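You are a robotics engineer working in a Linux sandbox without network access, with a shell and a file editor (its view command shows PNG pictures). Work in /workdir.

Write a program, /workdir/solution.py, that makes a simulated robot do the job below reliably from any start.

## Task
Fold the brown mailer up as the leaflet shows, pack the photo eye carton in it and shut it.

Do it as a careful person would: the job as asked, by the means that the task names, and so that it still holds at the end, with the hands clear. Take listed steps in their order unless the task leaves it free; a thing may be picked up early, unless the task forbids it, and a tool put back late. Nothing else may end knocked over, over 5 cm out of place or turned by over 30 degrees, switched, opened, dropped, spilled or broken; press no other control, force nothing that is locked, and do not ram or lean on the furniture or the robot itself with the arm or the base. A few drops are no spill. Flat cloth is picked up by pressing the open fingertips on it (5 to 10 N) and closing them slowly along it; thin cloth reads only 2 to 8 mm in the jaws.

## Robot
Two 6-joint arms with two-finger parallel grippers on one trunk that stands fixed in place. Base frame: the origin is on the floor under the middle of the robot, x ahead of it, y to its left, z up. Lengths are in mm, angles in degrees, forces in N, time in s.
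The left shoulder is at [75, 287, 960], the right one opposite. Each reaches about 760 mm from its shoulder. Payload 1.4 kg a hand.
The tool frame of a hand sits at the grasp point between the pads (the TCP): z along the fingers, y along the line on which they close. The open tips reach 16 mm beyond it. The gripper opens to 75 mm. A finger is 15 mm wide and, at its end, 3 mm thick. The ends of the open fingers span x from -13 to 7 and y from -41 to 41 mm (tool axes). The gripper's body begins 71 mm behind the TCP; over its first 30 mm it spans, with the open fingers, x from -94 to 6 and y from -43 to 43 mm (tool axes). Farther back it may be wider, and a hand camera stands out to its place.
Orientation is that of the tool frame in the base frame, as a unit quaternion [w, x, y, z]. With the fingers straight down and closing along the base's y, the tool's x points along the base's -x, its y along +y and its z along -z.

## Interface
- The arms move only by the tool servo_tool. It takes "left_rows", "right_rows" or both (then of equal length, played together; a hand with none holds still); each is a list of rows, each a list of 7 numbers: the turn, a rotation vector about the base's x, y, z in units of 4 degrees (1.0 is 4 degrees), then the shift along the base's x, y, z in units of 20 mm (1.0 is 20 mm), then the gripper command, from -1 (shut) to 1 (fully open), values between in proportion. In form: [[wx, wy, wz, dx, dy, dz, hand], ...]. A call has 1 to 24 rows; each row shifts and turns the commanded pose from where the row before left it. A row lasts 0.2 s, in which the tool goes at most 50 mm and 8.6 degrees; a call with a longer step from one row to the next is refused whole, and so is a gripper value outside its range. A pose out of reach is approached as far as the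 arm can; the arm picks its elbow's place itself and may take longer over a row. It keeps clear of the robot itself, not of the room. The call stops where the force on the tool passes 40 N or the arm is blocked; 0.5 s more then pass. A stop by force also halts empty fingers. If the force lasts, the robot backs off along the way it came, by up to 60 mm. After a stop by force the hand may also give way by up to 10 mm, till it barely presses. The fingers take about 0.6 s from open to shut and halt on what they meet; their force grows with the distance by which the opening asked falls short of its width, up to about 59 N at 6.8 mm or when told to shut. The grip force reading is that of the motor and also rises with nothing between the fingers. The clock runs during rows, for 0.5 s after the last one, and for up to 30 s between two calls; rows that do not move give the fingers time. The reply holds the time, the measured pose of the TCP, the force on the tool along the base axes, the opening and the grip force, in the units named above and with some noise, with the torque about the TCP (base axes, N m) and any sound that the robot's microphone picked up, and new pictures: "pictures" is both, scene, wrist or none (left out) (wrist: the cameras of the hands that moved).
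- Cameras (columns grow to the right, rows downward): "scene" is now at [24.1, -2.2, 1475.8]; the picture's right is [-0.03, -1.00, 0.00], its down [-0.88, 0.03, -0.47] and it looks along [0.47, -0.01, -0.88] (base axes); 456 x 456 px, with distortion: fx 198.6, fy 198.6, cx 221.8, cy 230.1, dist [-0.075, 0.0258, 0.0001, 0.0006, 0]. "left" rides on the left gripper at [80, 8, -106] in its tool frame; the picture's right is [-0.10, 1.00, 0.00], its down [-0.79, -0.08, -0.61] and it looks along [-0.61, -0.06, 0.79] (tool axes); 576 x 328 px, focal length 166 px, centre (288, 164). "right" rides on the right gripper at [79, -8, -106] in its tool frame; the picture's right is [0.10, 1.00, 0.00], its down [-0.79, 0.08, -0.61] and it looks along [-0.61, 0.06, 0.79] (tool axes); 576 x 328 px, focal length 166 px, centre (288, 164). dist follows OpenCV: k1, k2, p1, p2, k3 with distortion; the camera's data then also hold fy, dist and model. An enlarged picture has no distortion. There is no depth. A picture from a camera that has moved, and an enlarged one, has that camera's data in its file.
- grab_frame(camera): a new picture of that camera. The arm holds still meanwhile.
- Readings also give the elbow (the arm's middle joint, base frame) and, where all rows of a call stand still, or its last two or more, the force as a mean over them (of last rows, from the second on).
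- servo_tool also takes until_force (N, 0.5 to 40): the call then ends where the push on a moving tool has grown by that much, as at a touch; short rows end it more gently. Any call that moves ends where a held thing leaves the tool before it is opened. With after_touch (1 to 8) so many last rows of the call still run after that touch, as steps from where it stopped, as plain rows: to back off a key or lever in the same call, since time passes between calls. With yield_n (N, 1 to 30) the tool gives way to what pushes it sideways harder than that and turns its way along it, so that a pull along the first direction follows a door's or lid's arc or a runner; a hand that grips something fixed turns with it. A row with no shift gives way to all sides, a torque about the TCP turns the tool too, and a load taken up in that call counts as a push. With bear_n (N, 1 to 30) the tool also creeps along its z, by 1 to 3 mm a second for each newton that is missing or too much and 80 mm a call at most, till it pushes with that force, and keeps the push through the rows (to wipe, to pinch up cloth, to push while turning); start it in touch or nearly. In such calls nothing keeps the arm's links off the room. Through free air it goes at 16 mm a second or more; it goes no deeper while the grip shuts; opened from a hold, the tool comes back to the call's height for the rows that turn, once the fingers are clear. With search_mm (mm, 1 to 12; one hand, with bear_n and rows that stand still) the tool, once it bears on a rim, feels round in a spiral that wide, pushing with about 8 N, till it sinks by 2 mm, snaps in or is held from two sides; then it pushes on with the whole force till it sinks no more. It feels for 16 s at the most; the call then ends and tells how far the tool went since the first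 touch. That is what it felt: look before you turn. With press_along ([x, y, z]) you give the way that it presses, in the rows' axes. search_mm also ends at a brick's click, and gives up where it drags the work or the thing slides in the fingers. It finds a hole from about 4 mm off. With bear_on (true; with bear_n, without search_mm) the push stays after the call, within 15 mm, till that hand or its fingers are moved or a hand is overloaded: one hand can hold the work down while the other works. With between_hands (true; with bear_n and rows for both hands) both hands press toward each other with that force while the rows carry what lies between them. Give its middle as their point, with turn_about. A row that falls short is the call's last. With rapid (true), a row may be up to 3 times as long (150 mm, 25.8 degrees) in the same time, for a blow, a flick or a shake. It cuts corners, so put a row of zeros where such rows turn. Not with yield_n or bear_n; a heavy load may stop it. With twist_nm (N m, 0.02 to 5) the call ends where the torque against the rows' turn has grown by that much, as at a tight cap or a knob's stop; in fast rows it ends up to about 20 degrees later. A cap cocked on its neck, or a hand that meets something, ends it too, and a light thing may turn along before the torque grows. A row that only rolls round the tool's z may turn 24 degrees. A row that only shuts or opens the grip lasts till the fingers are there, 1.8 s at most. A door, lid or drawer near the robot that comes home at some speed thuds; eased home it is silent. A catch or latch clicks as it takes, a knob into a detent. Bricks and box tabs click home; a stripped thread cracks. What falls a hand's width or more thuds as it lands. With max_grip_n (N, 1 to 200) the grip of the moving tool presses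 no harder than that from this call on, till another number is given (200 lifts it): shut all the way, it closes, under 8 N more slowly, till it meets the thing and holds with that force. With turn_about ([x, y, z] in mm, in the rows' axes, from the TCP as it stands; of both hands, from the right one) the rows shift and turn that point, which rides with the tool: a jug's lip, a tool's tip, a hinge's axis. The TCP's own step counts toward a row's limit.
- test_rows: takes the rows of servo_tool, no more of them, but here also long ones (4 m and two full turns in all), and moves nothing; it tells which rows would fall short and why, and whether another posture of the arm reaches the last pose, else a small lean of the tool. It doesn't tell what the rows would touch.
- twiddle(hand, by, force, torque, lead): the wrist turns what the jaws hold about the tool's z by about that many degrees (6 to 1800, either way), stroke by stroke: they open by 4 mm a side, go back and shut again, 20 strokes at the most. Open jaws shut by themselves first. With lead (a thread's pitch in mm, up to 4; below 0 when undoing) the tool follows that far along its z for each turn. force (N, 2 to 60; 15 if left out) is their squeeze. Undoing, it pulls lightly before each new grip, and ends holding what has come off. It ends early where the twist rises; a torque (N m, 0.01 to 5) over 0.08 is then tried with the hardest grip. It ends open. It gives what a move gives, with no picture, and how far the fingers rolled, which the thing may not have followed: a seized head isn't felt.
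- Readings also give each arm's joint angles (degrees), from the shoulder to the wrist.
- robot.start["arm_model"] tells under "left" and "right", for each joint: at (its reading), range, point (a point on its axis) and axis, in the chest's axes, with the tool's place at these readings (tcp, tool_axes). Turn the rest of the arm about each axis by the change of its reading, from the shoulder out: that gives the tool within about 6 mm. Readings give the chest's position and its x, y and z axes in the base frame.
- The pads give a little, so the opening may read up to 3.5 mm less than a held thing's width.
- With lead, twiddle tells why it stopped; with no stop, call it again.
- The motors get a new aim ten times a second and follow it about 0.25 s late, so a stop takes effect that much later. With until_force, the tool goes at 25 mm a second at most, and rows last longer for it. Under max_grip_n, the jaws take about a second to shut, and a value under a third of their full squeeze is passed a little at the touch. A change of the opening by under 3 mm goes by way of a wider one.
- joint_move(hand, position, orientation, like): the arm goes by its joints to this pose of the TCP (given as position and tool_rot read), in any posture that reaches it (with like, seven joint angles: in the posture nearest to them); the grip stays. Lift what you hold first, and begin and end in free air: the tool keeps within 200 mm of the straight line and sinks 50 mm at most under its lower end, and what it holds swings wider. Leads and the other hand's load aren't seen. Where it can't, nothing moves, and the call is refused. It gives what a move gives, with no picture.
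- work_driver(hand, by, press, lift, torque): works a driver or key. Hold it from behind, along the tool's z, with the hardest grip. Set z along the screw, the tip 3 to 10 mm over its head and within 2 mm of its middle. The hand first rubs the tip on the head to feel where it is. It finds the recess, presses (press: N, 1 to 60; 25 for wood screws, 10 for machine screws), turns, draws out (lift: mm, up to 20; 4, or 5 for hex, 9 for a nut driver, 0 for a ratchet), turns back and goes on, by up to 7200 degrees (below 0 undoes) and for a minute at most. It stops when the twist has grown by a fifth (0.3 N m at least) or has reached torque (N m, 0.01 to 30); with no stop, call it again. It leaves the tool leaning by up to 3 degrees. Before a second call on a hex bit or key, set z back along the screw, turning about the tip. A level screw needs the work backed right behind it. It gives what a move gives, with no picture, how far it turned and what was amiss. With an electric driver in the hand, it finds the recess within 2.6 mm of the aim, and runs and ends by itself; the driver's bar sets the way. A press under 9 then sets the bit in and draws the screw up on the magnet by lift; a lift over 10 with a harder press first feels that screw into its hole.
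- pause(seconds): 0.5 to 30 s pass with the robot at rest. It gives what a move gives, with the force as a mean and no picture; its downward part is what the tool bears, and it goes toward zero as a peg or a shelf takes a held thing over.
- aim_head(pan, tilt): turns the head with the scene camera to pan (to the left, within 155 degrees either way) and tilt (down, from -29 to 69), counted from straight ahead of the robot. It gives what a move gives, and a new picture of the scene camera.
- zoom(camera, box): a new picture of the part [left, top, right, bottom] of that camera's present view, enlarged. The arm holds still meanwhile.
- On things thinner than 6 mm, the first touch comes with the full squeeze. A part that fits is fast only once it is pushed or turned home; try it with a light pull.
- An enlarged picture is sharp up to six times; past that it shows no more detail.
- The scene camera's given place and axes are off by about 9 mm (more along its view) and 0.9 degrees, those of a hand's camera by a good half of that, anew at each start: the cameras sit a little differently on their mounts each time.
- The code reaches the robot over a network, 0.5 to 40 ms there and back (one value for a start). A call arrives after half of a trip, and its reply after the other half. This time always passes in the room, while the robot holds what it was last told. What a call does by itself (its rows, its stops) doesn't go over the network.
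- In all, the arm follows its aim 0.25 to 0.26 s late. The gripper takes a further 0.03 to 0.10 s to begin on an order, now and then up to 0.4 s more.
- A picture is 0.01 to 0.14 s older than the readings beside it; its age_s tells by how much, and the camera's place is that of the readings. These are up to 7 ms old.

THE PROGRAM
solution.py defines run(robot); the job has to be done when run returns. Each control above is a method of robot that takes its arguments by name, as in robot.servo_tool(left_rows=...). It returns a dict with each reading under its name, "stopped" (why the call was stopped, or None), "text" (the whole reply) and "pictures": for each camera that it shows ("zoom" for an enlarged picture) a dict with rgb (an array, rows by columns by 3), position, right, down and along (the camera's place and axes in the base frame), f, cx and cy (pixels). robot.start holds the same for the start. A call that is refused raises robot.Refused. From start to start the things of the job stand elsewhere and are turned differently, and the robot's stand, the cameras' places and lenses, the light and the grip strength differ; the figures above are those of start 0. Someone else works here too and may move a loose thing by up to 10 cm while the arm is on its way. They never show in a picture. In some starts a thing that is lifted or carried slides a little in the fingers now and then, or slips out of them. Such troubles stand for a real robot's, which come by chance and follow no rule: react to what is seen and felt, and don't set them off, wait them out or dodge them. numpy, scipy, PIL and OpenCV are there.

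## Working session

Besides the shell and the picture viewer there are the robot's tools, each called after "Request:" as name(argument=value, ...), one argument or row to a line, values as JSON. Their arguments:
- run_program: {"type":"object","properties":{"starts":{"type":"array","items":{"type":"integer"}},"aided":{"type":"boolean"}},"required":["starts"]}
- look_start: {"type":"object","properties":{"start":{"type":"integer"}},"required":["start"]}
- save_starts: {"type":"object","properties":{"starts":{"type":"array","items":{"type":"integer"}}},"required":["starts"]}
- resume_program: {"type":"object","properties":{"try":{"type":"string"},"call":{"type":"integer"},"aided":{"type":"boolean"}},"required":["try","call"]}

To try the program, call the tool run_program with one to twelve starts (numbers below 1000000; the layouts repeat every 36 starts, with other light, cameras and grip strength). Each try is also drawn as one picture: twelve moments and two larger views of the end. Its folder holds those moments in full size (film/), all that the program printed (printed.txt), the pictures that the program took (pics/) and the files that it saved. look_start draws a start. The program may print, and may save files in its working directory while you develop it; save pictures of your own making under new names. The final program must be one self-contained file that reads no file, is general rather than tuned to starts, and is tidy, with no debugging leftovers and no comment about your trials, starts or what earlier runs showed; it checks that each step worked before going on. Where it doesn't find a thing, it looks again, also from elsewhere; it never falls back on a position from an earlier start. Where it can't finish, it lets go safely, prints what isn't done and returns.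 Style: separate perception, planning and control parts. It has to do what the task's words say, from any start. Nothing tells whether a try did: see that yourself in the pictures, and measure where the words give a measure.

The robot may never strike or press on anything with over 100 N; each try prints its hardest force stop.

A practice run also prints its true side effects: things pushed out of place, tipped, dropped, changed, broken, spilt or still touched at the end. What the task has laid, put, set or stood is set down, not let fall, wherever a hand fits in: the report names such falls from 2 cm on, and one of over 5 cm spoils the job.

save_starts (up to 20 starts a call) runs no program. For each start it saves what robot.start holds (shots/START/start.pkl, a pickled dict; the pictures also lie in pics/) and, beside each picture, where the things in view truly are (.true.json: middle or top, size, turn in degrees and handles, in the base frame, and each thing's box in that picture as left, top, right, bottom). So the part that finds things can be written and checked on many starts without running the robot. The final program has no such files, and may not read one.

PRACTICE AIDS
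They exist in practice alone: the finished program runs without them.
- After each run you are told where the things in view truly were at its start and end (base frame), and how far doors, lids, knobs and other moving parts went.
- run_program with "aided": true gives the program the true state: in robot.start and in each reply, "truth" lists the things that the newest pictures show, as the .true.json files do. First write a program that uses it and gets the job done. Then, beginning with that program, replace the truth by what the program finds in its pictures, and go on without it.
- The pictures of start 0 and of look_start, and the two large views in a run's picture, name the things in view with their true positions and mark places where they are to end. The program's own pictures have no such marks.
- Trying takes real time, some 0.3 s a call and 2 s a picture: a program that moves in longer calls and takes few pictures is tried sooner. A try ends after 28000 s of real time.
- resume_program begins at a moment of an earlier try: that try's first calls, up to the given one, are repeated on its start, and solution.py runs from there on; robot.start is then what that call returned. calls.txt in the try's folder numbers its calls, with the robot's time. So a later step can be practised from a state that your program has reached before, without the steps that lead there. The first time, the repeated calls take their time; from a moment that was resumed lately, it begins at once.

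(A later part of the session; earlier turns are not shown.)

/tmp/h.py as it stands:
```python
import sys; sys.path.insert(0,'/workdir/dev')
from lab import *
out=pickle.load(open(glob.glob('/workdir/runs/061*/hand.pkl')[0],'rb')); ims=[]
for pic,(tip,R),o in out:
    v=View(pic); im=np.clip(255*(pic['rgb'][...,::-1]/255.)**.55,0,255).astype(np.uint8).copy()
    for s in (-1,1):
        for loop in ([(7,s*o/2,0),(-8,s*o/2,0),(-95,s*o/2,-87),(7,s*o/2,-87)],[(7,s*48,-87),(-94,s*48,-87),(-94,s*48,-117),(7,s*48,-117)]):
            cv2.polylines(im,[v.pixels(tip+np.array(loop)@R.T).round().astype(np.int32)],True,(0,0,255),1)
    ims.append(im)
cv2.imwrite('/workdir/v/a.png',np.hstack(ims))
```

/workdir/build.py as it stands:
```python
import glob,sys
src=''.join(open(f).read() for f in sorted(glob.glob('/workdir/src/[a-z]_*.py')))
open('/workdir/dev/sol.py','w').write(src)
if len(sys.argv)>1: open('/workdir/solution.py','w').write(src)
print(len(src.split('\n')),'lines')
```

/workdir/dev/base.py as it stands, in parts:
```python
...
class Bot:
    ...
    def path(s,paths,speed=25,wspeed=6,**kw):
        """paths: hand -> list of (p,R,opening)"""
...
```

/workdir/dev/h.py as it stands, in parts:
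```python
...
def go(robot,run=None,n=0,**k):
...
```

```bash
cd /workdir; cat src/e_strokes.py
```

```text
# ---------------------------------------------------------------------- planning: the strokes
# Strokes are written in the mailer's frame as for the right hand. The left hand plays them
# mirrored, so that x points to each hand's own side. A lean is the tool's tilt toward x, its
# tilt toward y and the heading of its own x.

Goal = namedtuple('Goal', 'tip rot opening force')
Stroke = namedtuple('Stroke', 'paths speed spin settle track')
Grip = namedtuple('Grip', 'x y slant side')   # a pinch on the front wall
SCOOP_GRIP = Grip(62, -82, 15, -1)
HOLD_GRIP = {'left': Grip(48, -82, 36, 1), 'right': Grip(62, -82, 36, 1)}
LID_HINGE = vec(12, 55.3, 54.4)
TUCK_SLANT = 33


def stroke(hand, *goals, speed=20, spin=6, settle=None, track=None):
    return Stroke({hand: goals}, speed, spin, settle, track)


def load(force=(0, 0, 0), moment=(0, 0, 0), arm=(0, 0, 0)):
    return np.r_[force, moment + np.cross(arm, force)].astype(float)


def leaning(toward_x, toward_y, heading):
    back = unit(vec(sin(toward_x) / cos(toward_x), sin(toward_y) / cos(toward_y), 1))
    tilt = turn(unit(np.cross(EZ, back)), np.degrees(np.arccos(min(back[2], 1))))
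    return tilt @ axes(-EZ, vec(cos(heading), sin(heading), 0))


def at(tip, lean, opening=0, force=(0, 0, 0)):
    return Goal(vec(*tip), leaning(*lean), opening, load(force))


def on_panel(name, angles, spot):
    rot, shift = panel_poses(angles)[name]
    return shift + rot @ vec(*spot)


def pinch(name, angles, spot, slant, side, opening=0):
    """The fingers on both faces of a panel, slanting away from its outward direction."""
    rot, shift = panel_poses(angles)[name]
    outward = vec(*PANELS[name].outward, 0)
    along = np.cross(EZ, outward)
    back, across = outward * cos(slant) + along * sin(slant), along * cos(slant) - outward * sin(slant)
    return Goal(shift + rot @ vec(*spot, 0), rot @ axes(-back, across * side), opening, NO_FORCE)


def moved(goal, *shift):
    return goal._replace(tip=goal.tip + vec(*shift))


def drawn_back(goal, distance):
    return goal._replace(tip=goal.tip - goal.rot[:, 2] * distance)


def partway(start, end, share):
    return Goal(start.tip + (end.tip - start.tip) * share, blend(start.rot, end.rot, share),
                start.opening + (end.opening - start.opening) * share, start.force + (end.force - start.force) * share)


def swung(goal, rot, pivot):
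    return goal._replace(tip=pivot + rot @ (goal.tip - pivot), rot=rot @ goal.rot)


def mirror(goal):
    flip = vec(-1, 1, 1)
    return Goal(flip * goal.tip, flip[:, None] * goal.rot * vec(1, -1, 1), goal.opening, goal.force * np.r_[flip, -flip])


def to_world(goal, place, hand):
    goal = goal if hand == 'right' else mirror(goal)
    return Goal(place.world(goal.tip), place.rot @ goal.rot, goal.opening, (goal.force.reshape(2, 3) @ place.rot.T).ravel())


def to_own(goal, place, hand):
    goal = Goal(place.local(goal.tip), place.rot.T @ goal.rot, goal.opening, (goal.force.reshape(2, 3) @ place.rot).ravel())
    return goal if hand == 'right' else mirror(goal)


def placed(strokes, place):
    for item in strokes:
        yield item._replace(paths={hand: [to_world(goal, place, hand) for goal in goals]
                                   for hand, goals in item.paths.items()})


def hand_gap(goal, points):
    """About how far each point is from the fingers, the gripper's body and the camera."""
    x, y, z = ((points - goal.tip) @ goal.rot).T
    depth, aside = -z, np.abs(y) - goal.opening / 2
    finger = np.max([-depth, depth - 90, x - 7, 0.71 * (-x - 8 - depth), -aside, 0.95 * (aside - 3 - 0.32 * depth)], 0)
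    body = np.max([85 - depth, depth - 190, x - 7, -x - 94, np.abs(y) - 48], 0)
    camera = np.max([np.abs(depth - 130) - 18, -x, x - 100, np.abs(y) - 22], 0)
    return np.min([finger, body, camera], 0)


def hold_down(hand, spot, lean, force=18, height=80):
    yield stroke(hand, at((*spot, height), lean), at((*spot, 14), lean), speed=25, settle=2)
    yield stroke(hand, at((*spot, 2), lean), speed=6)
    yield stroke(hand, at((*spot, 2), lean, 0, (0, 0, -force)))


def let_up(hand, spot, lean):
    yield stroke(hand, at((*spot, 2), lean), at((*spot, 12), lean))


def front_grip(grip, angle, down=0, opening=0, back=0):
    goal = pinch('front', {'front': angle}, (grip.x, grip.y - back), grip.slant, grip.side, opening)
    return goal._replace(force=load((0, 0, -down)))


def take_front(hand, grip, angle):
    yield stroke(hand, front_grip(grip, angle, 0, 40, 60), front_grip(grip, angle, 0, 40, 40), settle=2)
    yield stroke(hand, front_grip(grip, angle, 0, 40), speed=10)
    yield stroke(hand, front_grip(grip, angle))


def leave_front(hand, grip, angle=90):
    yield stroke(hand, front_grip(grip, angle), front_grip(grip, angle, 0, 24))
    above = front_grip(grip, angle, 0, 24, 45)
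    yield stroke(hand, above, moved(above, 30, 0, 20))


def carry(hand, hold, route):
    """Slide the mailer by its front wall; these strokes are in the base frame."""
    yield stroke(hand, *[to_world(moved(hold, 0, 0, 4), place, hand) for place in route], speed=8, spin=3)
    yield stroke(hand, to_world(hold._replace(force=load(-6 * EZ)), route[-1], hand), speed=3)


SCOOP_HOLD = (30, -30), (22, 8, 0)
PITCH_HOLD = (40, 86), (27, 25, 25)
FLOOR_HOLD = (64, 15), (28, -7, 0)


def scoop_front(grip=SCOOP_GRIP, tilt=35):
    """Put a finger under the front wall where it overhangs the table, raise it and pinch it."""
    down, inward = vec(0, sin(tilt), -cos(tilt)), vec(0, cos(tilt), sin(tilt))

    def under(angle, depth, opening, force=0.0, gap=0):
        rim = on_panel('front', {'front': angle}, (grip.x, -109.3 - gap, -HALF))
        return Goal(rim + down * depth + inward * opening / 2, front_grip(grip, 90 - tilt).rot, opening,
                    load(force * (inward + 0.3 * vec(0, sin(angle), cos(angle)))))

    yield from hold_down('left', *SCOOP_HOLD)
    yield stroke('right', under(0, -60, 75, gap=12), under(0, -10, 75, gap=12), speed=35, settle=1.5)
    yield stroke('right', under(0, 18, 75, gap=10), under(0, 18, 75), speed=6)
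    rise = [under(*row) for row in ((6, 18, 75, 1.3), (12, 18, 75, 2.5), (20, 19, 75, 3), (28, 20, 70, 3),
                                    (36, 22, 60, 3), (45, 25, 45, 3), (53, 30, 24, 3.5))]
    yield stroke('right', *rise, speed=5)
    yield stroke('right', front_grip(grip, 55, 0, 10, -3)._replace(force=0.6 * rise[-1].force),
                 *[front_grip(grip, 55, back=-3)] * 3)
    yield from let_up('left', *SCOOP_HOLD)
    yield stroke('left', at((40, 0, 60), SCOOP_HOLD[1]), at((130, 70, 90), (30, 10, 10)), speed=25)


def pitch_floor(grip, top=88):
    """Break the back crease: the left hand holds the back wall flat while the right stands the floor up."""
    def pitched(front, pitch, down=0.0, peak=0):
        rot, pivot = turn(EX, -pitch), vec(0, 56.5, HALF)
        goal = swung(front_grip(grip, front), rot, pivot)
        moment, hinge = crease_moment('front', front, 55), pivot + rot @ vec(62, -113, 0)
        lift = (crease_moment('back', pitch, peak) - moment + 14 * cos(pitch)) / 113
        return goal._replace(force=load(rot @ vec(0, down, lift), -moment * EX, hinge - goal.tip))

    yield from hold_down('left', *PITCH_HOLD, height=50)
    yield stroke('right', *[pitched(55 - 0.8 * p, p, 1.5) for p in (5, 15, 30, 45, 60, 75, top)], speed=10)
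    yield stroke('right', pitched(0, 70, 1, top), pitched(20, 46, 1, top), speed=15)
    yield from let_up('left', *PITCH_HOLD)
    yield stroke('left', at((150, 90, 100), (35, 10, 25)), speed=25)
    yield stroke('right', *[pitched(*row)._replace(force=NO_FORCE) for row in ((30, 35), (43, 20), (55, 5))],
                 front_grip(grip, 62, 2), front_grip(grip, 70, 5), speed=12)


BACK_ROWS = np.array([row for row in np.vstack([RIM[:, :3], GRID]) if hangs_on(NAMES[int(row[0])], 'back')])
WALL_LEANS = {'back': ((18, 22, -35), (5, 2, -30)), 'front': ((20, -20, -40), (22, -10, -25))}


def clear_of_back(goal, angle, way):
    """The goal, shifted along a way till the hand just clears the back wall and the lid."""
    points = card_points({'back': angle}, BACK_ROWS, -HALF)
    for _ in range(90):
        if hand_gap(goal, points).min() >= -0.3:
            break
        goal = moved(goal, *way)
    return goal


def behind_back(angle, radius, lean, moment):
    push = moment / radius * vec(0, -sin(angle) - 0.35 * cos(angle), cos(angle) - 0.35 * sin(angle))
    goal = at(on_panel('back', {'back': angle}, (68, 56.5 + radius, -4.5)), lean, 0, push)
    return clear_of_back(goal, angle, (0, sin(angle), -cos(angle)))


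def against_holder(grip, rows):
    """The left hand goes through goals while the right, on the front wall, takes up their push."""
    holds = []
    for goal, angle in rows:
        hold, push = front_grip(grip, angle, 6), mirror(goal)
        holds.append(hold._replace(force=hold.force - load(push.force[:3] * LEVEL, arm=(push.tip - hold.tip) * LEVEL)))
    return Stroke({'left': [goal for goal, _ in rows], 'right': holds}, 10, 6, None, None)


def push_back_over(grip, start):
    """Reach under the lid and push the back wall up and over the floor."""
    def under(angle, depth, toward_y, force=0.5):
        tip = 74, 46 + 154 * cos(angle), HALF + 154 * sin(angle) - depth
        return clear_of_back(at(tip, (36, toward_y, -85), 0, (0, -force, 0)), angle, EY)

    start = np.clip(start, 22, 68)
    entry = moved(under(start, 40, -4, 0), 0, 20, 0)
    way = [moved(entry, 100, -60, 105), moved(entry, 75, -10, 70), moved(entry, 45, 0, 20), entry]
    yield Stroke({'left': way, 'right': [front_grip(grip, 92, 6)]}, 20, 6, None, None)
    rows = [(start, 40, -4)] + [row for row in ((42, 38, -2), (55, 36, 0), (68, 36, 8)) if row[0] > start + 3]
    yield against_holder(grip, [(under(*row), 92) for row in rows])
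    for rows in (((76, 95, (35, 26, -70), 80, 92), (82, 66, (33, 38, -50), 110, 92), (95, 52, (32, 42, -35), 150, 88)),
                 ((108, 48, (28, 38, -35), 170, 75), (120, 47, (24, 32, -35), 170, 60), (134, 47, (18, 22, -35), 185, 52))):
        yield against_holder(grip, [(behind_back(*row[:4]), row[4]) for row in rows])


def crush_wall(hand, wall, tip, meanwhile=()):
    """Press a wall that lies over the floor nearly flat, so that it will spring back to upright."""
    way, (first, second) = PANELS[wall].outward[1], WALL_LEANS[wall]
    arm = tip[1] * way - 56.5, tip[2] - HALF
    radius = np.hypot(*arm)

    def press(angle, force, lean=second, inward=0.2):
        spot = tip[0], way * (56.5 + radius * cos(angle)), HALF + radius * sin(angle)
        return at(spot, lean, 0, (0, -way * force * inward, -force))

    yield stroke(hand, press(bearing(arm) + 4, 8, first, 0.15), speed=5)
    yield from meanwhile
    yield stroke(hand, press(138, 12, first), press(141, 14), speed=5, spin=3)
    yield stroke(hand, press(147, 20), press(160, 32), press(160, 32), speed=5)
    yield stroke(hand, press(143, 8, inward=0.1), press(138, 7, first, 0.1), speed=5, spin=3)


def crush_back(grip, tip):
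    """The right hand makes room while the back wall is crushed, and holds again as it comes up."""
    def away(grip):
        off = front_grip(grip, 48, 0, 30, 34)
        return front_grip(grip, 48, 0, 30, -2), off, moved(off, 110, 25, 20)

    yield stroke('right', against_holder(grip, [(behind_back(134, 47, (18, 22, -35), 185), 48)]).paths['right'][0])
    yield from crush_wall('left', 'back', tip, [stroke('right', *away(grip))])
    grip = SCOOP_GRIP
    yield stroke('right', *away(grip)[::-1], speed=15)
    yield stroke('right', front_grip(grip, 48))
    yield stroke('right', front_grip(grip, 48, 6))
    rows = ((130, 47, (18, 22, -35), 90, 48), (118, 48, (24, 26, -40), 60, 55), (104, 50, (28, 28, -55), 30, 70),
            (90, 56, (33, 22, -72), 0, 85), (76, 60, (36, 22, -80), 0, 92))
    yield against_holder(grip, [(behind_back(*row[:4]), row[4]) for row in rows])
    yield stroke('left', at((160, 95, 80), (30, 15, -80)), at((150, 5, 125), (20, 0, -70)))


def before_front(angle, force=0.0, radius=45, gap=5):
    tip = on_panel('front', {'front': angle}, (58, -56.5 - radius, -gap))
    return at(tip, WALL_LEANS['front'][0], 0, (0, force * sin(angle), force * cos(angle)))


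def push_front_over(grip):
    yield stroke('right', front_grip(grip, 100, 6), spin=5)
    yield stroke('right', front_grip(grip, 60, 4))
    yield stroke('left', at((100, 12, 100), FLOOR_HOLD[1]))
    yield from hold_down('left', *FLOOR_HOLD, force=28, height=65)
    yield stroke('right', front_grip(grip, 58), front_grip(grip, 58, 0, 20), front_grip(grip, 58, 0, 20, 45))
    yield stroke('right', before_front(58, 0, 85, 25), before_front(58, 0, 45, 20), speed=15, settle=1.5)
    yield stroke('right', before_front(75, 1), before_front(100, 2.2), speed=6)
    yield stroke('right', before_front(120, 3.4), before_front(133, 4, gap=3), speed=6)


def crush_front(tip):
    yield from crush_wall('right', 'front', tip)
    yield stroke('right', before_front(120, 1), before_front(100), before_front(88, gap=12),
                 before_front(88, 0, 80, 12), speed=8)
    yield from let_up('left', *FLOOR_HOLD)
    yield stroke('left', at((75, 0, 75), FLOOR_HOLD[1]), at((150, 0, 90), FLOOR_HOLD[1]))


BEHIND, BEFORE, BESIDE = (42, 0, -80), (27, 8, 10), (38, 0, 0)


def fold_ears(hand, height=25):
    """Bend each ear in with a fingertip, then push both far in with the open fingers."""
    def ear(way, angle, lean, radius=42, gap=9):
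        return at((90 + radius * cos(angle) + gap * sin(angle),
                   way * (56.5 - radius * sin(angle) + gap * cos(angle)), height), lean)

    def both(x, opening, force=0.0):
        return at((x, 0, height), BESIDE, opening, (-force, 0, 0.2 * force))

    yield stroke(hand, at((175, 50, 70), BEHIND), at((170, 105, 40), BEHIND), at((133, 105, height), BEHIND),
                 speed=25, settle=2.5)
    yield stroke(hand, *[ear(1, a, BEHIND, r) for a, r in ((0, 44), (30, 42), (60, 40), (85, 38))], speed=8)
    yield stroke(hand, at((150, 0, height + 15), BEHIND), at((150, -45, 62), BEFORE), at((140, -84, 50), BEFORE),
                 at((130, -84, height), BEFORE))
    yield stroke(hand, *[ear(-1, a, BEFORE, r, gap) for a, r, gap in ((0, 44, 6), (30, 42, 7), (60, 40, 9), (85, 38, 11))],
                 speed=8)
    yield stroke(hand, both(155, 0), both(155, 75), settle=2)
    yield stroke(hand, both(125, 75, 1.5), both(103, 62, 4.5), speed=7)
    yield stroke(hand, both(85, 68, 4), both(66, 75, 2.5), speed=7)
    yield stroke(hand, both(100, 66), both(135, 66), speed=10)
    yield stroke(hand, at((255, 30, 110), (30, 10, -90)), speed=25)


def roll_box(holder, grip, top=52):
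    """Break the crease of the far side wall by rolling the box onto it."""
    pivot = vec(-93, 0, HALF)

    def rolled(angle):
        goal = swung(front_grip(grip, 90), turn(EY, -angle), pivot)
        return goal._replace(force=load(-EZ, -110 * EY, pivot - goal.tip))

    yield stroke(holder, *[rolled(top * s) for s in (0.1, 0.25, 0.5, 0.75, 1)], speed=10)
    yield stroke(holder, *[rolled(top * s) for s in (0.75, 0.5, 0.25)], front_grip(grip, 90, 2),
                 front_grip(grip, 87, 8), speed=12)


def raise_side(hand):
    def behind(angle, lean, y=8, radius=94):
        return at((93 + radius * cos(angle) + 5 * sin(angle), y, HALF + radius * sin(angle) - 5 * cos(angle)), lean)

    under = 45, 10, -98
    yield stroke(hand, at((228, 8, 80), under), at((218, 8, 15), under), settle=2.5)
    yield stroke(hand, at((186, 8, 20), under), at((180, 8, 40), under), speed=10)
    yield stroke(hand, behind(38, under, radius=90), behind(55, (43, 8, -98)), behind(75, (35, 2, -96)),
                 behind(90, (22, -5, -95), 0), speed=10)


def by_finger(tip, lean, opening=75, finger=-1):
    """The goal at which one of the open fingers has its tip here."""
    goal = at(tip, lean, opening)
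    return moved(goal, *(finger * goal.rot[:, 1] * opening / 2))


def stand_lid_up(hand):
    """One finger keeps the side wall up while the other pulls the lid forward, which lowers the back ear."""
    def way(*rows):
        return [by_finger((x, y, 95), lean, opening) for x, y, lean, opening in rows]

    yield stroke(hand, *way((97, 30, (26, 0, -90), 20), (98, 40, (32, 0, -60), 75), (100, 40, (36, 0, -30), 75),
                            (101, 36, (38, 0, -5), 75)), speed=15)
    yield stroke(hand, *way((101, -32, (38, 0, -5), 75)), speed=10)
    yield stroke(hand, *way((101, 18, (38, 0, -5), 75), (100, 15, (36, 0, -30), 75), (100, -15, (36, -5, -40), 75),
                            (98, -15, (30, -10, -75), 30), (97, -16, (22, -14, -92), 0)), speed=15)


def astride(x, z, opening, down=0.0, inward=0.0, tilt=0, y=-6):
    """The fingers on both sides of a side wall, the inner one at x."""
    return at((x + opening / 2, y, z), (tilt, -17, -90), opening, (-inward, 0, -down))


def bend_side_in(hand):
    """Push the inner wall over the ears, and get astride it."""
    def over(angle, lean):
        return at((93 - 36 * sin(angle) + 5 * cos(angle), -16, 54.5 + 36 * cos(angle) + 5 * sin(angle)), lean)

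    yield stroke(hand, over(25, (15, -15, -92)), over(50, (8, -17, -90)), over(70, (0, -17, -90)), speed=8)
    yield stroke(hand, astride(56, 68, 42, 2, 2, y=-12), astride(47, 58, 50, 2, y=-10), speed=6)


def regain_side(hand):
    """Raise a side wall that has sprung open again, and get astride it."""
    def outside(angle, tilt, opening=60):
        return by_finger(on_panel('right outer', {'right outer': angle}, (131, -12, -4)), (tilt, -17, -90), opening, 1)

    start = outside(48, 45)
    yield stroke(hand, moved(start, 70, 0, 70), moved(start, 25, 0, 0), speed=25, settle=2)
    yield stroke(hand, start, outside(72, 42), outside(90, 35), outside(90, 15, 55), speed=7)


def roll_side_in(hand):
    """Push the inner wall down while the outer finger keeps the outer wall up."""
    yield stroke(hand, astride(48, 42, 49, 2, y=-8), astride(56, 28, 41, 1.5, tilt=-2), speed=5)
    yield stroke(hand, astride(65, 20, 33, 1, tilt=-4), speed=4)


def squeeze_side(hand, height):
    """Pinch the foot of the double wall while rising, so that its tabs ride over the floor to their slots."""
    rows = (72, 1, 26), (79, 2, 19), (85.5, 3, 12), (86.5, 3, 8), (86.5, 3, 8)
    yield stroke(hand, *[astride(x, height + rise, opening, -1, tilt=-5) for x, rise, opening in rows], speed=2)


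def rub_side_down(hand, height):
    """Push down and ease the pinch: as the fingers slip, they draw the tabs into the slots."""
    yield stroke(hand, *[astride(90.5 - opening / 2, height - 4, opening, 12, tilt=-4) for opening in (8, 8, 9.5, 11, 12.5, 14)])
    yield stroke(hand, astride(78, 12, 19, 1, tilt=-4))


def leave_side(hand):
    yield stroke(hand, astride(72, 20, 35), astride(72, 90, 35), at((200, -10, 125), (20, -10, -85), 35))


def press_side_top(hand, force=14):
    yield stroke(hand, at((200, -10, 125), (20, -10, -85)), astride(85.5, 90, 0), astride(85.5, 68, 0), settle=1)
    yield stroke(hand, astride(85.5, 57, 0), speed=4)
    yield stroke(hand, astride(85.5, 56, 0, force, 2))
    yield stroke(hand, astride(85.5, 57, 0), astride(85.5, 90, 0), at((200, -10, 125), (20, -10, -85)), speed=15)


WALL_HOLD = {'left': at((90.5, 15, 57), (33, -5, -90)), 'right': at((84, 16, 60), (30, -14, 0))}


def hold_wall(hand, force=24):
    """Hold the tray down by the top of a side wall."""
    hold = WALL_HOLD[hand]
    yield stroke(hand, moved(hold, 90, -30, 70), moved(hold, 45, -20, 50), moved(hold, 0, 0, 10), settle=1)
    yield stroke(hand, hold, speed=4)
    yield stroke(hand, hold._replace(force=load(-force * EZ)))


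def leave_wall(hand):
    hold = WALL_HOLD[hand]
    yield stroke(hand, hold, moved(hold, 0, 0, 13), speed=8)
    yield stroke(hand, moved(hold, 45, -20, 50), moved(hold, 90, -30, 70))


def bend_wing(hand, lid, top=95):
    """Pinch the wing and turn it forward."""
    axis = -panel_poses(lid)['lid'][0][:, 1] * crease_length('right wing')

    def held(angle, opening=0, back=0, moment=0.0):
        goal = pinch('right wing', {**lid, 'right wing': angle}, (109.4, 178), 45, -1, opening)
        return drawn_back(goal, back)._replace(force=load(moment=axis * moment))

    yield stroke(hand, moved(held(0, 50, 30), 45, 0, 0), held(0, 50, 30), speed=25, settle=2)
    yield stroke(hand, held(0, 50), speed=10)
    yield stroke(hand, held(0))
    yield stroke(hand, held(15, moment=1), held(30, moment=0.6),
                 *[held(a, moment=0.45) for a in np.linspace(30, top, 8)[1:]], speed=5, spin=4)
    rest = 0.58 * top
    yield stroke(hand, *[held(a) for a in np.linspace(top, rest, 4)[1:]])
    yield stroke(hand, held(rest, 16), held(rest, 16, 45), speed=12)


def crush_wing(hand, lid, rest=47):
    """Straddle lid and wing and squeeze them flat, so that the wing will spring back to square."""
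    rot = panel_poses(lid)['lid'][0]

    def around(angle, force=0.0, radius=35, out=0, gap=16, width=None):
        opening = (width or radius * sin(angle)) + gap
        goal = pinch('lid', lid, (92.4 + radius * cos(angle) + out, 178), -45, -1, opening)
        return Goal(goal.tip + rot[:, 2] * (opening / 2 - gap), goal.rot, opening,
                    load(rot @ vec(-sin(angle), 0, cos(angle)) * 0.65 * force))

    start = min(rest - 10, 70)
    yield stroke(hand, moved(around(start, out=22), 0, 0, 12), around(start, out=22), settle=2)
    yield stroke(hand, around(start), around((start + 90) / 2, 1.5, 33), around(90, 2.5, 32), speed=6)
    yield stroke(hand, around(115, 3, 33, gap=14), around(135, 3, 36, gap=9), speed=6)
    yield stroke(hand, around(150, 1, 36, gap=4), *[around(180, 0, 30, gap=1.5, width=6)._replace(opening=3)] * 2, speed=4)
    yield stroke(hand, around(150, gap=6), around(130, gap=10), around(110), around(90), around(70), speed=6)
    yield stroke(hand, around(70, out=35), speed=15)


def bend_flap(hand, lid, start=0, tool=68, back=-52, fore=10):
    """Pinch the flap, turn it forward, and swing the lid back beneath it to fold it further."""
    def held(tilt, turned, opening=0, out=0, moment=0.0, pull=0.0):
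        angles = {'back': lid['back'], 'lid': tilt + 90 - lid['back'], 'flap': turned - tilt}
        goal = drawn_back(pinch('flap', angles, (12, 245.7), -38, -1, opening), out)
        return goal._replace(force=load((0, pull * cos(tilt), pull * sin(tilt)), 154 * moment * EX))

    tilt = lid['back'] + lid['lid'] - 90
    first = tilt + start
    yield stroke(hand, moved(held(tilt, first, 56, 10), 110, 0, 0), held(tilt, first, 56, 10), settle=2)
    yield stroke(hand, held(tilt, first, 56), speed=10)
    yield stroke(hand, held(tilt, first))
    turns = [held(tilt, t, moment=1 if t < 20 else 0.5) for t in (15, 30, 43, 55, tool) if t > first or t == tool]
    yield stroke(hand, *turns, speed=5, spin=4)
    yield stroke(hand, held(tilt - 14, tool, moment=0.5, pull=2),
                 *[held(t, tool, moment=0.6, pull=1.5) for t in np.linspace(-28, back, 3)], speed=6)
    yield stroke(hand, *[held(t, tool, moment=0.3) for t in np.linspace(back, fore, 6)[1:]], speed=8)
    yield stroke(hand, held(0, 60))
    yield stroke(hand, held(0, 60, 20), held(0, 60, 20, 45), speed=12)


def over_lid(rear, tilt, opening, force=(0, 0, 0)):
    """The open hand across lid and flap, with its rear finger on this spot of the lid."""
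    rot = turn(EX, tilt)
    return Goal(rear + rot @ vec(0, -opening / 2, 7 * sin(TUCK_SLANT)),
                rot @ axes(-vec(sin(TUCK_SLANT), 0, cos(TUCK_SLANT)), EX), opening, load(force))


def lower_lid(hand, start, flap):
    """Bring the lid down with the rear finger and curl the flap under it with the front one."""
    def lid_frame(tilt, back=91):
        rot, shift = panel_poses({'back': back, 'lid': tilt + 90 - back})['lid']
        return rot, shift + rot @ vec(LID_HINGE[0], 218.7, 0)

    def pushing(tilt, hand_tilt=0, force=0.0, back=91):
        rot, crease = lid_frame(tilt, back)
        return over_lid(crease + rot @ vec(0, -33, -HALF), hand_tilt, 75, rot[:, 2] * force)

    def curling(tilt, angle, rear, radius, inward):
        rot, crease = lid_frame(tilt)
        rear = crease + rot @ vec(0, -rear, -HALF)
        span = rear - crease - rot @ turn(EX, angle) @ vec(0, radius, -HALF)
        return over_lid(rear, bearing(span[1:]), np.linalg.norm(span), (0, inward, -0.8))

    first = pushing(np.clip(start, 0, 45), back=85)
    yield stroke(hand, moved(first, 0, 10, 50), moved(first, 0, 8, 0), settle=1.5)
    rows = (10, 0, 0.3), (20, 0, 0.5), (35, 0, 0.8), (47, -2, 1), (58, -5, 1)
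    for row in rows:
        if row[0] > min(start, 45):
            yield stroke(hand, pushing(*row), track=7 if row[0] < 40 else 5)
    yield stroke(hand, curling(58, min(flap, 70), 33, 37, 0), curling(58, 75, 34, 36, 0.3), curling(59, 92, 35, 35, 0.8),
                 curling(60, 110, 36, 35, 1), track=4)


def lid_hold(goal):
    """For a hand across the lid: the lid's tilt, the rear finger's radius and the hand's tilt."""
    hand_tilt = bearing(-goal.rot[1:, 1])
    arm = goal.tip - over_lid(LID_HINGE, hand_tilt, goal.opening).tip
    return bearing((arm[2], -arm[1])) + 1.2, np.hypot(*arm[1:]), hand_tilt


def on_lid(tilt, radius, hand_tilt, opening, force):
    return over_lid(LID_HINGE + radius * vec(0, -sin(tilt - 1.2), cos(tilt - 1.2)), hand_tilt, opening,
                    force * vec(0, -cos(tilt), -sin(tilt)))


def enter_flap(hand, now, end=71):
    tilt, radius, hand_tilt = lid_hold(now)
    yield stroke(hand, *[on_lid(tilt + (end - tilt) * s, radius, hand_tilt + (end - tilt) * s, now.opening, 1.2)
                         for s in (0.5, 1)], track=3)


def press_lid(hand, now):
    tilt, radius, hand_tilt = lid_hold(now)
    yield stroke(hand, on_lid(tilt + 1, radius, hand_tilt - 8, now.opening + 8, 1.3),
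                 on_lid(tilt + 3, radius, hand_tilt - 20, now.opening + 22, 1.5), on_lid(tilt + 7, radius, 2, 68, 1.5),
                 on_lid(86, radius, 0, 68, 2), on_lid(93, radius, 0, 68, 3), track=4)
    shut = on_lid(90, radius, 0, 68, 0)
    yield stroke(hand, shut, moved(shut, 0, 0, 20), speed=4)
    yield stroke(hand, moved(shut, 40, 0, 80), moved(shut, 170, 0, 90))


def raised(goal, height, opening=None):
    return moved(goal, 0, 0, height)._replace(opening=goal.opening if opening is None else opening)


def grip_carton(grip, width, via):
    """Pick the carton up and carry it low over the table; these strokes are in the base frame."""
    yield stroke('right', raised(grip, 35), settle=2)
    yield stroke('right', grip, speed=8)
    yield stroke('right', *[raised(grip, 0, width - 6)] * 2)
    yield stroke('right', raised(grip, 35, width - 6), raised(via, 0, width - 6), speed=15)


def way_into_tray(drop):
    """From beside the tray, well in front of the lid, to above the carton's place in it."""
    return [moved(drop, 165, -25, 70), moved(drop, 0, -25, 70), raised(drop, 62)]


def lower_carton(way, drop, width):
    yield stroke('right', *[raised(goal, 0, width - 6) for goal in (*way, raised(drop, 55))], speed=15, settle=2.5)
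    yield stroke('right', raised(drop, 14, width - 6), speed=10)
    yield stroke('right', raised(drop, 0, width - 6)._replace(force=load(-4 * EZ)), speed=4)


def leave_carton(drop, way=()):
    yield stroke('right', raised(drop, 1))
    yield stroke('right', raised(drop, 62), *way, speed=15)
```

```bash
cd /workdir; cat src/g_ctl.py; cat src/b_card.py
```

```text
# ----------------------------------------------------------------------------------- control

class Hands:
    """Moves the fingertips along true paths in spite of soft, sticky joints."""

    def __init__(self, robot):
        self.robot, self.reply, self.clicks = robot, robot.start, 0
        self.arms, self.command, self.goal, self.bias = {}, {}, {}, {}
        for hand in HANDS:
            points = robot.start['arm_model'][hand]['point']
            self.arms[hand] = Arm(hand, vec(*points[0][:2], points[1][2]) + robot.start['chest position'])
            self.restart(hand, self.opening(hand))

    def restart(self, hand, opening):
        """Take the present pose as the command, as the robot does at the start and after a stop."""
        self.command[hand] = *self.read_pose(hand), opening
        self.goal[hand] = Goal(*self.pose(hand), opening, NO_FORCE)
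        self.bias[hand] = np.zeros(6)

    def read_pose(self, hand):
        w, x, y, z = self.reply[hand + '_tool_rot']
        rot = Rotation.from_quat([x, y, z, w]).as_matrix()
        return self.reply[hand + '_position'] + rot @ TIP, rot

    def joints(self, hand):
        """The joint readings, refined by the finer reading of the tip's place."""
        arm, q = self.arms[hand], np.delete(self.reply[hand + '_joint angles'], 2)
        levers = np.radians(arm.levers(q))
        return q + levers @ np.linalg.solve(levers.T @ levers + 4 * np.eye(3), self.read_pose(hand)[0] - arm.forward(q)[0])

    def lead(self, hand):
        return self.arms[hand].inverse(*self.command[hand][:2])[0] - self.joints(hand)

    def pose(self, hand):
        return self.arms[hand].true_pose(self.joints(hand), self.lead(hand))

    def tip(self, hand):
        return self.pose(hand)[0]

    def opening(self, hand):
        return self.reply[hand + '_opening']

    def send(self, steps):
        """Play lists of (joint command, opening), one list for each hand and all of one length."""
        aims = [{hand: (*self.arms[hand].forward(np.clip(q, Arm.LOW + 0.5, Arm.HIGH - 0.5)), opening)
                 for hand, (q, opening) in zip(steps, step)} for step in zip(*steps.values())]
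        while aims:
            aims = self.subdivide(aims)
            batch, aims = aims[:24], aims[24:]
            last, rows = dict(self.command), {hand + '_rows': [] for hand in batch[0]}
            for aim in batch:
                for hand in batch[0]:
                    rows[hand + '_rows'].append(self.row(last[hand], aim.get(hand, last[hand])))
                last.update(aim)
            self.reply = self.robot.servo_tool(**rows, pictures='none')
            self.command = last
            self.clicks += self.reply['text'].count('click')
            slip = re.search(r'row (\d+).*left the tool', self.reply['stopped'] or '')
            if slip:
                # The stop has dropped both commands, so take them up again where they were.
                done = int(slip.group(1)) - 1
                aims = [{**last, **batch[done]}] + batch[done + 1:] + aims
                self.command = {hand: (*self.read_pose(hand), aims[0][hand][2]) for hand in HANDS}
            elif self.reply['stopped'] or 'would meet' in self.reply['text']:
                for hand in HANDS:
                    self.restart(hand, self.command[hand][2])
                raise Failure('the arm was stopped: ' + (self.reply['stopped'] or 'it came too near to the robot'))

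    def subdivide(self, aims):
        """The same way in steps that are short enough for a row."""
        last, way = dict(self.command), []
        for aim in aims:
            count = max(self.pieces(last[hand], end, 44.01, 8.01) for hand, end in aim.items())
            for s in np.arange(1, count + 1) / count:
                way.append({hand: (last[hand][0] + (tip - last[hand][0]) * s, blend(last[hand][1], rot, s),
                                   last[hand][2] + (opening - last[hand][2]) * s)
                            for hand, (tip, rot, opening) in aim.items()})
            last.update(aim)
        return way

    @staticmethod
    def pieces(start, end, length, angle):
        return int(np.ceil(max(np.linalg.norm(end[0] - start[0]) / length,
                               np.linalg.norm(to_rotvec(end[1] @ start[1].T)) / angle, 1)))

    @staticmethod
    def row(start, end):
        shift = end[0] - end[1] @ TIP - start[0] + start[1] @ TIP
        return [*map(float, to_rotvec(end[1] @ start[1].T) / 4), *map(float, shift / 20),
                float(np.clip(end[2] / 37.5 - 1, -1, 1))]

    def follow(self, paths, speed=20, spin=6, bias=0.0):
        """Run through lists of goals; the command leads each joint by its friction and its load."""
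        steps = {hand: [] for hand in paths}
        last = {hand: self.arms[hand].readings(*self.pose(hand))[0] for hand in paths}
        for index in range(max(map(len, paths.values()))):
            ends = {hand: path[min(index, len(path) - 1)] for hand, path in paths.items()}
            count = max(max(self.pieces(self.goal[hand], end, speed, spin),
                            int(np.linalg.norm((end.force - self.goal[hand].force)[:3]) / 4))
                        for hand, end in ends.items())
            for hand, end in ends.items():
                arm = self.arms[hand]
                end = end._replace(force=arm.bearable(arm.readings(end.tip, end.rot)[0], end.force))
                for share in np.arange(1, count + 1) / count:
                    goal = partway(self.goal[hand], end, share)
                    q, _ = arm.readings(goal.tip, goal.rot)
                    lead = (arm.friction(q, goal.force) + Arm.PLAY) * np.tanh((q - last[hand]) / 0.12)
                    steps[hand].append((q + lead + arm.give(q, goal.force) + bias, goal.opening))
                    last[hand] = q
                self.goal[hand], self.bias[hand] = end, bias + np.zeros(6)
        self.send(steps)

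    def track(self, hand, goals, step, reach=28):
        """Go through goals in short steps, leading the command by what the card has held back so far."""
        arm = self.arms[hand]
        for end in goals:
            start = self.goal[hand]
            count = max(self.pieces(start, end, step, step), int(abs(end.opening - start.opening) / 6))
            for share in np.arange(1, count + 1) / count:
                goal = partway(start, end, share)
                self.follow({hand: [goal]}, bias=self.bias[hand])
                q = arm.readings(goal.tip, goal.rot)[0]
                bias = self.bias[hand] + 0.7 * (q - arm.readings(*self.pose(hand))[0])
                self.bias[hand] = bias * min(1, reach / np.linalg.norm(np.radians(bias) @ arm.levers(q)),
                                             0.25 * reach / np.abs(bias).max())

    def anchor(self, hand):
        """Take the tip's present place as its goal; gives the pose that it truly has."""
        tip, rot = self.pose(hand)
        self.goal[hand], self.bias[hand] = self.goal[hand]._replace(tip=tip), np.zeros(6)
        return self.goal[hand]._replace(rot=rot)

    def settle(self, hand, tolerance, tries=4):
        """In free air, work off the error that the joints' friction has left."""
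        arm, goal = self.arms[hand], self.goal[hand]
        for _ in range(tries):
            tip, rot = self.pose(hand)
            if np.linalg.norm(goal.tip - tip) < tolerance:
                break
            q = self.joints(hand)
            missing = arm.readings(goal.tip, goal.rot)[0] - arm.readings(tip, rot)[0]
            lead, way, friction = self.lead(hand), np.sign(missing), arm.friction(q)
            start = np.where(lead * way > 0.6 * friction, np.minimum(lead * way, 1.5 * friction), 0.85 * friction)
            self.send({hand: [(q + np.where(np.abs(missing) > 0.08, missing + way * start, 0.5 * lead), goal.opening)]})

    def play(self, strokes):
        """Carry out strokes that are given in the base frame."""
        for item in strokes:
            hand, goals = next(iter(item.paths.items()))
            if item.track:
                self.track(hand, goals, item.track)
            else:
                self.follow(item.paths, item.speed, item.spin)
            if item.settle:
                self.settle(hand, item.settle)

    def hover(self, paths, *heights):
        self.follow({hand: [raised(goals[0], height)._replace(force=NO_FORCE) for height in heights]
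                     for hand, goals in paths.items()}, speed=35, spin=8)

    def drag(self, paths):
        """Press down at the start of each path, slide along it, make up for the lag and lift off."""
        self.follow({hand: [goals[0]._replace(force=share * goals[0].force * np.r_[EZ, 0, 0, 0]) for share in (0, 1)]
                     for hand, goals in paths.items()}, speed=8)
        self.follow(paths, speed=8, spin=3)
        for _ in range(2):
            self.follow({hand: [moved(self.goal[hand], *(goals[-1].tip - self.tip(hand)) * LEVEL)]
                         for hand, goals in paths.items()}, speed=5)
        rests = {hand: self.anchor(hand)._replace(force=NO_FORCE) for hand in paths}
        self.follow({hand: [rest, raised(rest, 15), raised(rest, 80)] for hand, rest in rests.items()})

    def park(self, *hands):
        paths = {hand: [PARK[hand]] for hand in hands if np.linalg.norm(self.goal[hand].tip - PARK[hand].tip) > 1}
        if paths:
            self.follow(paths, speed=35, spin=8)

    def back_off(self, hand):
        """Let go of whatever the hand holds or presses, and draw it back along its fingers."""
        now = Goal(*self.pose(hand), self.command[hand][2], NO_FORCE)
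        if np.linalg.norm(now.tip - PARK[hand].tip) > 30:
            loose = now._replace(opening=min(self.opening(hand) + 14, 75) if self.opening(hand) > 1 else 0)
            away = drawn_back(loose, np.clip((TABLE + 100 - now.tip[2]) / max(-now.rot[2, 2], 0.5), 35, 110))
            self.follow({hand: [now, loose, loose, away]}, speed=12)


class Eyes:
    """Takes the pictures, and corrects the poses that their cameras report."""

    def __init__(self, robot, hands):
        self.robot, self.hands = robot, hands
        self.whole, self.correction = View(robot.start['pictures']['scene']), np.zeros(6)

    def aim(self, pan, tilt):
        self.whole = View(self.robot.aim_head(pan=pan, tilt=tilt)['pictures']['scene'])

    def learn(self, change):
        self.correction = self.correction + (change.reshape(2, 3) @ self.whole.rot).ravel()

    def scene(self, points, margin):
        """An enlarged picture of the scene camera that holds these points."""
        pixels, size = self.whole.pixels(points), vec(*self.whole.light.shape[::-1])
        margin *= self.whole.focal[0] / self.whole.depth(points.mean(0))
        half = min(np.ptp(pixels, axis=0).max() / 2 + margin, size.min() / 2)
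        middle = np.clip((pixels.min(0) + pixels.max(0)) / 2, half, size - half)
        box = [int(v) for v in (*(middle - half), *(middle + half))]
        view = View(self.robot.zoom(camera='scene', box=box)['pictures']['zoom'])
        view.nudge((self.correction.reshape(2, 3) @ self.whole.rot.T).ravel())
        for hand, arm in self.hands.arms.items():
            centres, radii = arm.spheres(self.hands.joints(hand) + arm.errors[:6])
            view.hide(centres[:14] + arm.errors[12:15], radii[:14])
        return view

    def wrist(self, hand):
        """A picture of the hand's camera, and the camera's nominal pose on the tool."""
        view, hands = View(self.robot.grab_frame(camera=hand)['pictures'][hand]), self.hands
        tip, rot = hands.read_pose(hand)
        mount = (view.position - tip) @ rot, rot.T @ view.rot
        view.position, view.rot = hands.arms[hand].camera_pose(hands.joints(hand), hands.lead(hand), mount)
        return view, mount


# ---------------------------------------------------------------------------- model: the card
# The mailer's frame lies under the middle of its floor: x to its right, y toward its lid.

HALF = 1.5
Panel = namedtuple('Panel', 'parent hinge outward outline')


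def mirrored(outline):
    return [(-x, y) for x, y in outline[::-1]]


def flipped(outline):
    return [(x, -y) for x, y in outline[::-1]]


def cut_pattern():
    """The panels of the flat blank, each with the crease that joins it to its parent."""
    def whole(half):
        return half + mirrored(half)

    def band(half):
        return half + flipped(half)

    panels = {
        'floor': Panel(None, (0, 0), (0, 1), whole([(93, -56.5), (93, 56.5)])),
        'front': Panel('floor', (0, -56.5), (0, -1), whole(
            [(0.01, -98.3), (5.5, -99.8), (9.5, -103.8), (11, -109.3), (90, -109.3), (90, -56.5)])),
        'back': Panel('floor', (0, 56.5), (0, 1), whole([(90, 56.5), (90, 109.4)])),
        'lid': Panel('back', (0, 109.4), (0, 1), whole([(82.4, 109.4), (82.4, 218.7)])),
        'flap': Panel('lid', (0, 218.7), (0, 1), whole(
            [(77.2, 218.7), (77.2, 243), (74.5, 254), (66.5, 262.2), (56, 265)]))}
    ear = [(90, 59.5), (138.3, 59.5), (142.3, 63.5), (142.3, 91.3), (117, 105.3), (90, 107.3)]
    wing = [(82.4, 112.3), (89, 113.3), (96, 117.3), (104, 124), (112, 133.5), (119, 144.5),
            (125.8, 158), (125.8, 196.3), (82.4, 211.8)]
    outer = band([(93, -56.5), (99, -57.8), (146, -57.8)])
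    top = band([(146, -53.6), (153, -53.4)])
    inner = band([(153, -53.4), (204, -50.6), (204, -39.5), (206.7, -38), (206.7, -21), (204, -19.5)])
    for side in HANDS:
        for name, parent, x, outline in (
                ('front ear', 'front', 90, flipped(ear)), ('back ear', 'back', 90, ear),
                ('wing', 'lid', 82.4, wing), ('outer', 'floor', 93, outer),
                ('top', side + ' outer', 146, top), ('inner', side + ' top', 153, inner)):
            panels[f'{side} {name}'] = Panel(parent, (x * SIGN[side], 0), (SIGN[side], 0),
                                             outline if side == 'right' else mirrored(outline))
    return panels


PANELS = cut_pattern()
NAMES = list(PANELS)
SLOTS = [[(s * x, t * y) for x, y in ((84.5, 17.8), (89, 17.8), (89, 41.3), (84.5, 41.3))]
         for s in (1, -1) for t in (1, -1)]


def panel_poses(angles):
    """For each panel (rot, shift), which take its flat mid-plane points to the mailer's frame."""
    poses = {'floor': (np.eye(3), vec(0, 0, HALF))}
    for name in NAMES[1:]:
        panel = PANELS[name]
        rot, shift = poses[panel.parent]
        fold = turn((panel.outward[1], -panel.outward[0], 0), angles.get(name, 0.0))
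        hinge = vec(*panel.hinge, 0)
        poses[name] = rot @ fold, shift + rot @ (hinge - fold @ hinge)
    return poses


def hangs_on(name, other):
    """Whether a panel moves with the crease of the other."""
    return name is not None and (name == other or hangs_on(PANELS[name].parent, other))


def crease_length(name):
    panel = PANELS[name]
    ends = [p for p in np.array(panel.outline) if abs((p - panel.hinge) @ panel.outward) < 0.1]
    return np.ptp(np.array(ends) @ vec(panel.outward[1], panel.outward[0]))


def rest_angle(peak):
    """The angle to which a crease springs back once it has been folded this far."""
    return 0.6 * max(peak - 18, 0)


def crease_moment(name, angle, peak=0):
    """The moment in N mm that holds a crease at this angle."""
    return 0.009 * crease_length(name) * (angle - rest_angle(max(peak, angle)))


def rim_samples(step=4.0):
    """Rows of (panel, x, y, outward x, outward y, joined panel or -1) along all outlines."""
    outlines = [np.array(PANELS[name].outline, np.float32) for name in NAMES]
    loops = [(i, loop, 1) for i, loop in enumerate(outlines)]
    loops += [(0, np.array(slot, np.float32), -1) for slot in SLOTS]
    rows = []
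    for index, loop, sense in loops:
        sense *= np.sign(cv2.contourArea(loop, True))
        for a, b in zip(loop, np.roll(loop, -1, 0)):
            length = np.linalg.norm(b - a)
            if length < 5:
                continue
            along = (b - a) / length
            outward = sense * vec(along[1], -along[0])
            count = max(1, int((length - 2) / step))
            for share in (np.arange(count) + 0.5) / count:
                point = a + along * (1 + share * (length - 2))
                probe = tuple(map(float, point + 0.5 * outward))
                joined = [i for i, other in enumerate(outlines)
                          if i != index and cv2.pointPolygonTest(other, probe, False) > 0]
                rows.append((index, *point, *outward, joined[0] if joined else -1))
    return np.array(rows)


RIM = rim_samples()


def card_grid(step=9.0):
    """Rows of (panel, x, y) that cover the blank."""
    rows = [RIM[::2, :3]]
    for index, name in enumerate(NAMES):
        outline = np.array(PANELS[name].outline, np.float32)
        (x0, y0), (x1, y1) = outline.min(0), outline.max(0)
        rows.append([(index, x, y) for x in np.arange(x0 + 3.5, x1, step) for y in np.arange(y0 + 3.5, y1, step)
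                     if cv2.pointPolygonTest(outline, (float(x), float(y)), False) > 0])
    return np.vstack(rows)


GRID = card_grid()


def card_points(angles, rows=GRID, lift=0.0):
    """Where these rows of (panel, x, y) lie in the mailer's frame."""
    poses = panel_poses(angles)
    rots, shifts = (np.array([poses[name][k] for name in NAMES]) for k in (0, 1))
    index = rows[:, 0].astype(int)
    return np.einsum('kij,kj->ki', rots[index], np.c_[rows[:, 1:3], np.zeros(len(rows)) + lift]) + shifts[index]


class Mailer(namedtuple('Mailer', 'place angles')):
    """Where the mailer lies and how far each of its creases is folded."""

    def points(self, rows=GRID, lift=0.0):
        return self.place.world(card_points(self.angles, rows, lift))

    def bent(self, angles):
        return Mailer(self.place, {**self.angles, **angles})

    def angle(self, name):
        return self.angles.get(name, 0.0)


class Carton(namedtuple('Carton', 'place size floor', defaults=(0.0,))):
    """A block that stands at this height over the table."""
    SIZES = (95, 48, 26), (95, 26, 48)

    def shell(self, counts=(9, 6, 3)):
        shares = product(*(np.linspace(-0.5, 0.5, count) for count in counts))
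        return self.place.world((np.array(list(shares)) + 0.5 * EZ) * self.size + self.floor * EZ)

    def corners(self):
        return self.shell((2, 2, 2))

    def gap(self, points):
        outside = np.abs(self.place.local(points) - EZ * (self.floor + self.size[2] / 2)) - vec(*self.size) / 2
        return np.linalg.norm(np.maximum(outside, 0), axis=-1) + np.minimum(outside.max(-1), 0)
```

```bash
cd /workdir; python3 build.py; cat > solution.py <<'E'
import sys; sys.path.insert(0,'/workdir/dev')
from h import *
def run(robot):
    go(robot,tries=2)
E
cat last.sh show.sh sh2.sh
```

```text
2187 lines
#!/bin/bash
ls -d /workdir/runs/* | tail -${1:-1} | head -1
#!/bin/bash
cd /workdir; D=$(./last.sh); tail -${1:-60} $D/log.txt | cut -c1-${W:-200}; tail -5 $D/printed.txt | cut -c1-200
F=$(ls $D/pics/*zoom.png 2>/dev/null | tail -${4:-12}); [ -n "$F" ] && python3 tools/mont.py v/a.png ${2:-4} ${3:-0.75} $F; true
#!/bin/bash
cd /workdir; rm -f v/a.png; W=250 ./show.sh ${1:-30} ${2:-4} ${3:-0.55} ${4:-12} | sed -E 's/(Lo|Lt|Li|Ro|Rt|Ri|LF|RF|LB|RB)=-?[0-9]+ //g'
```

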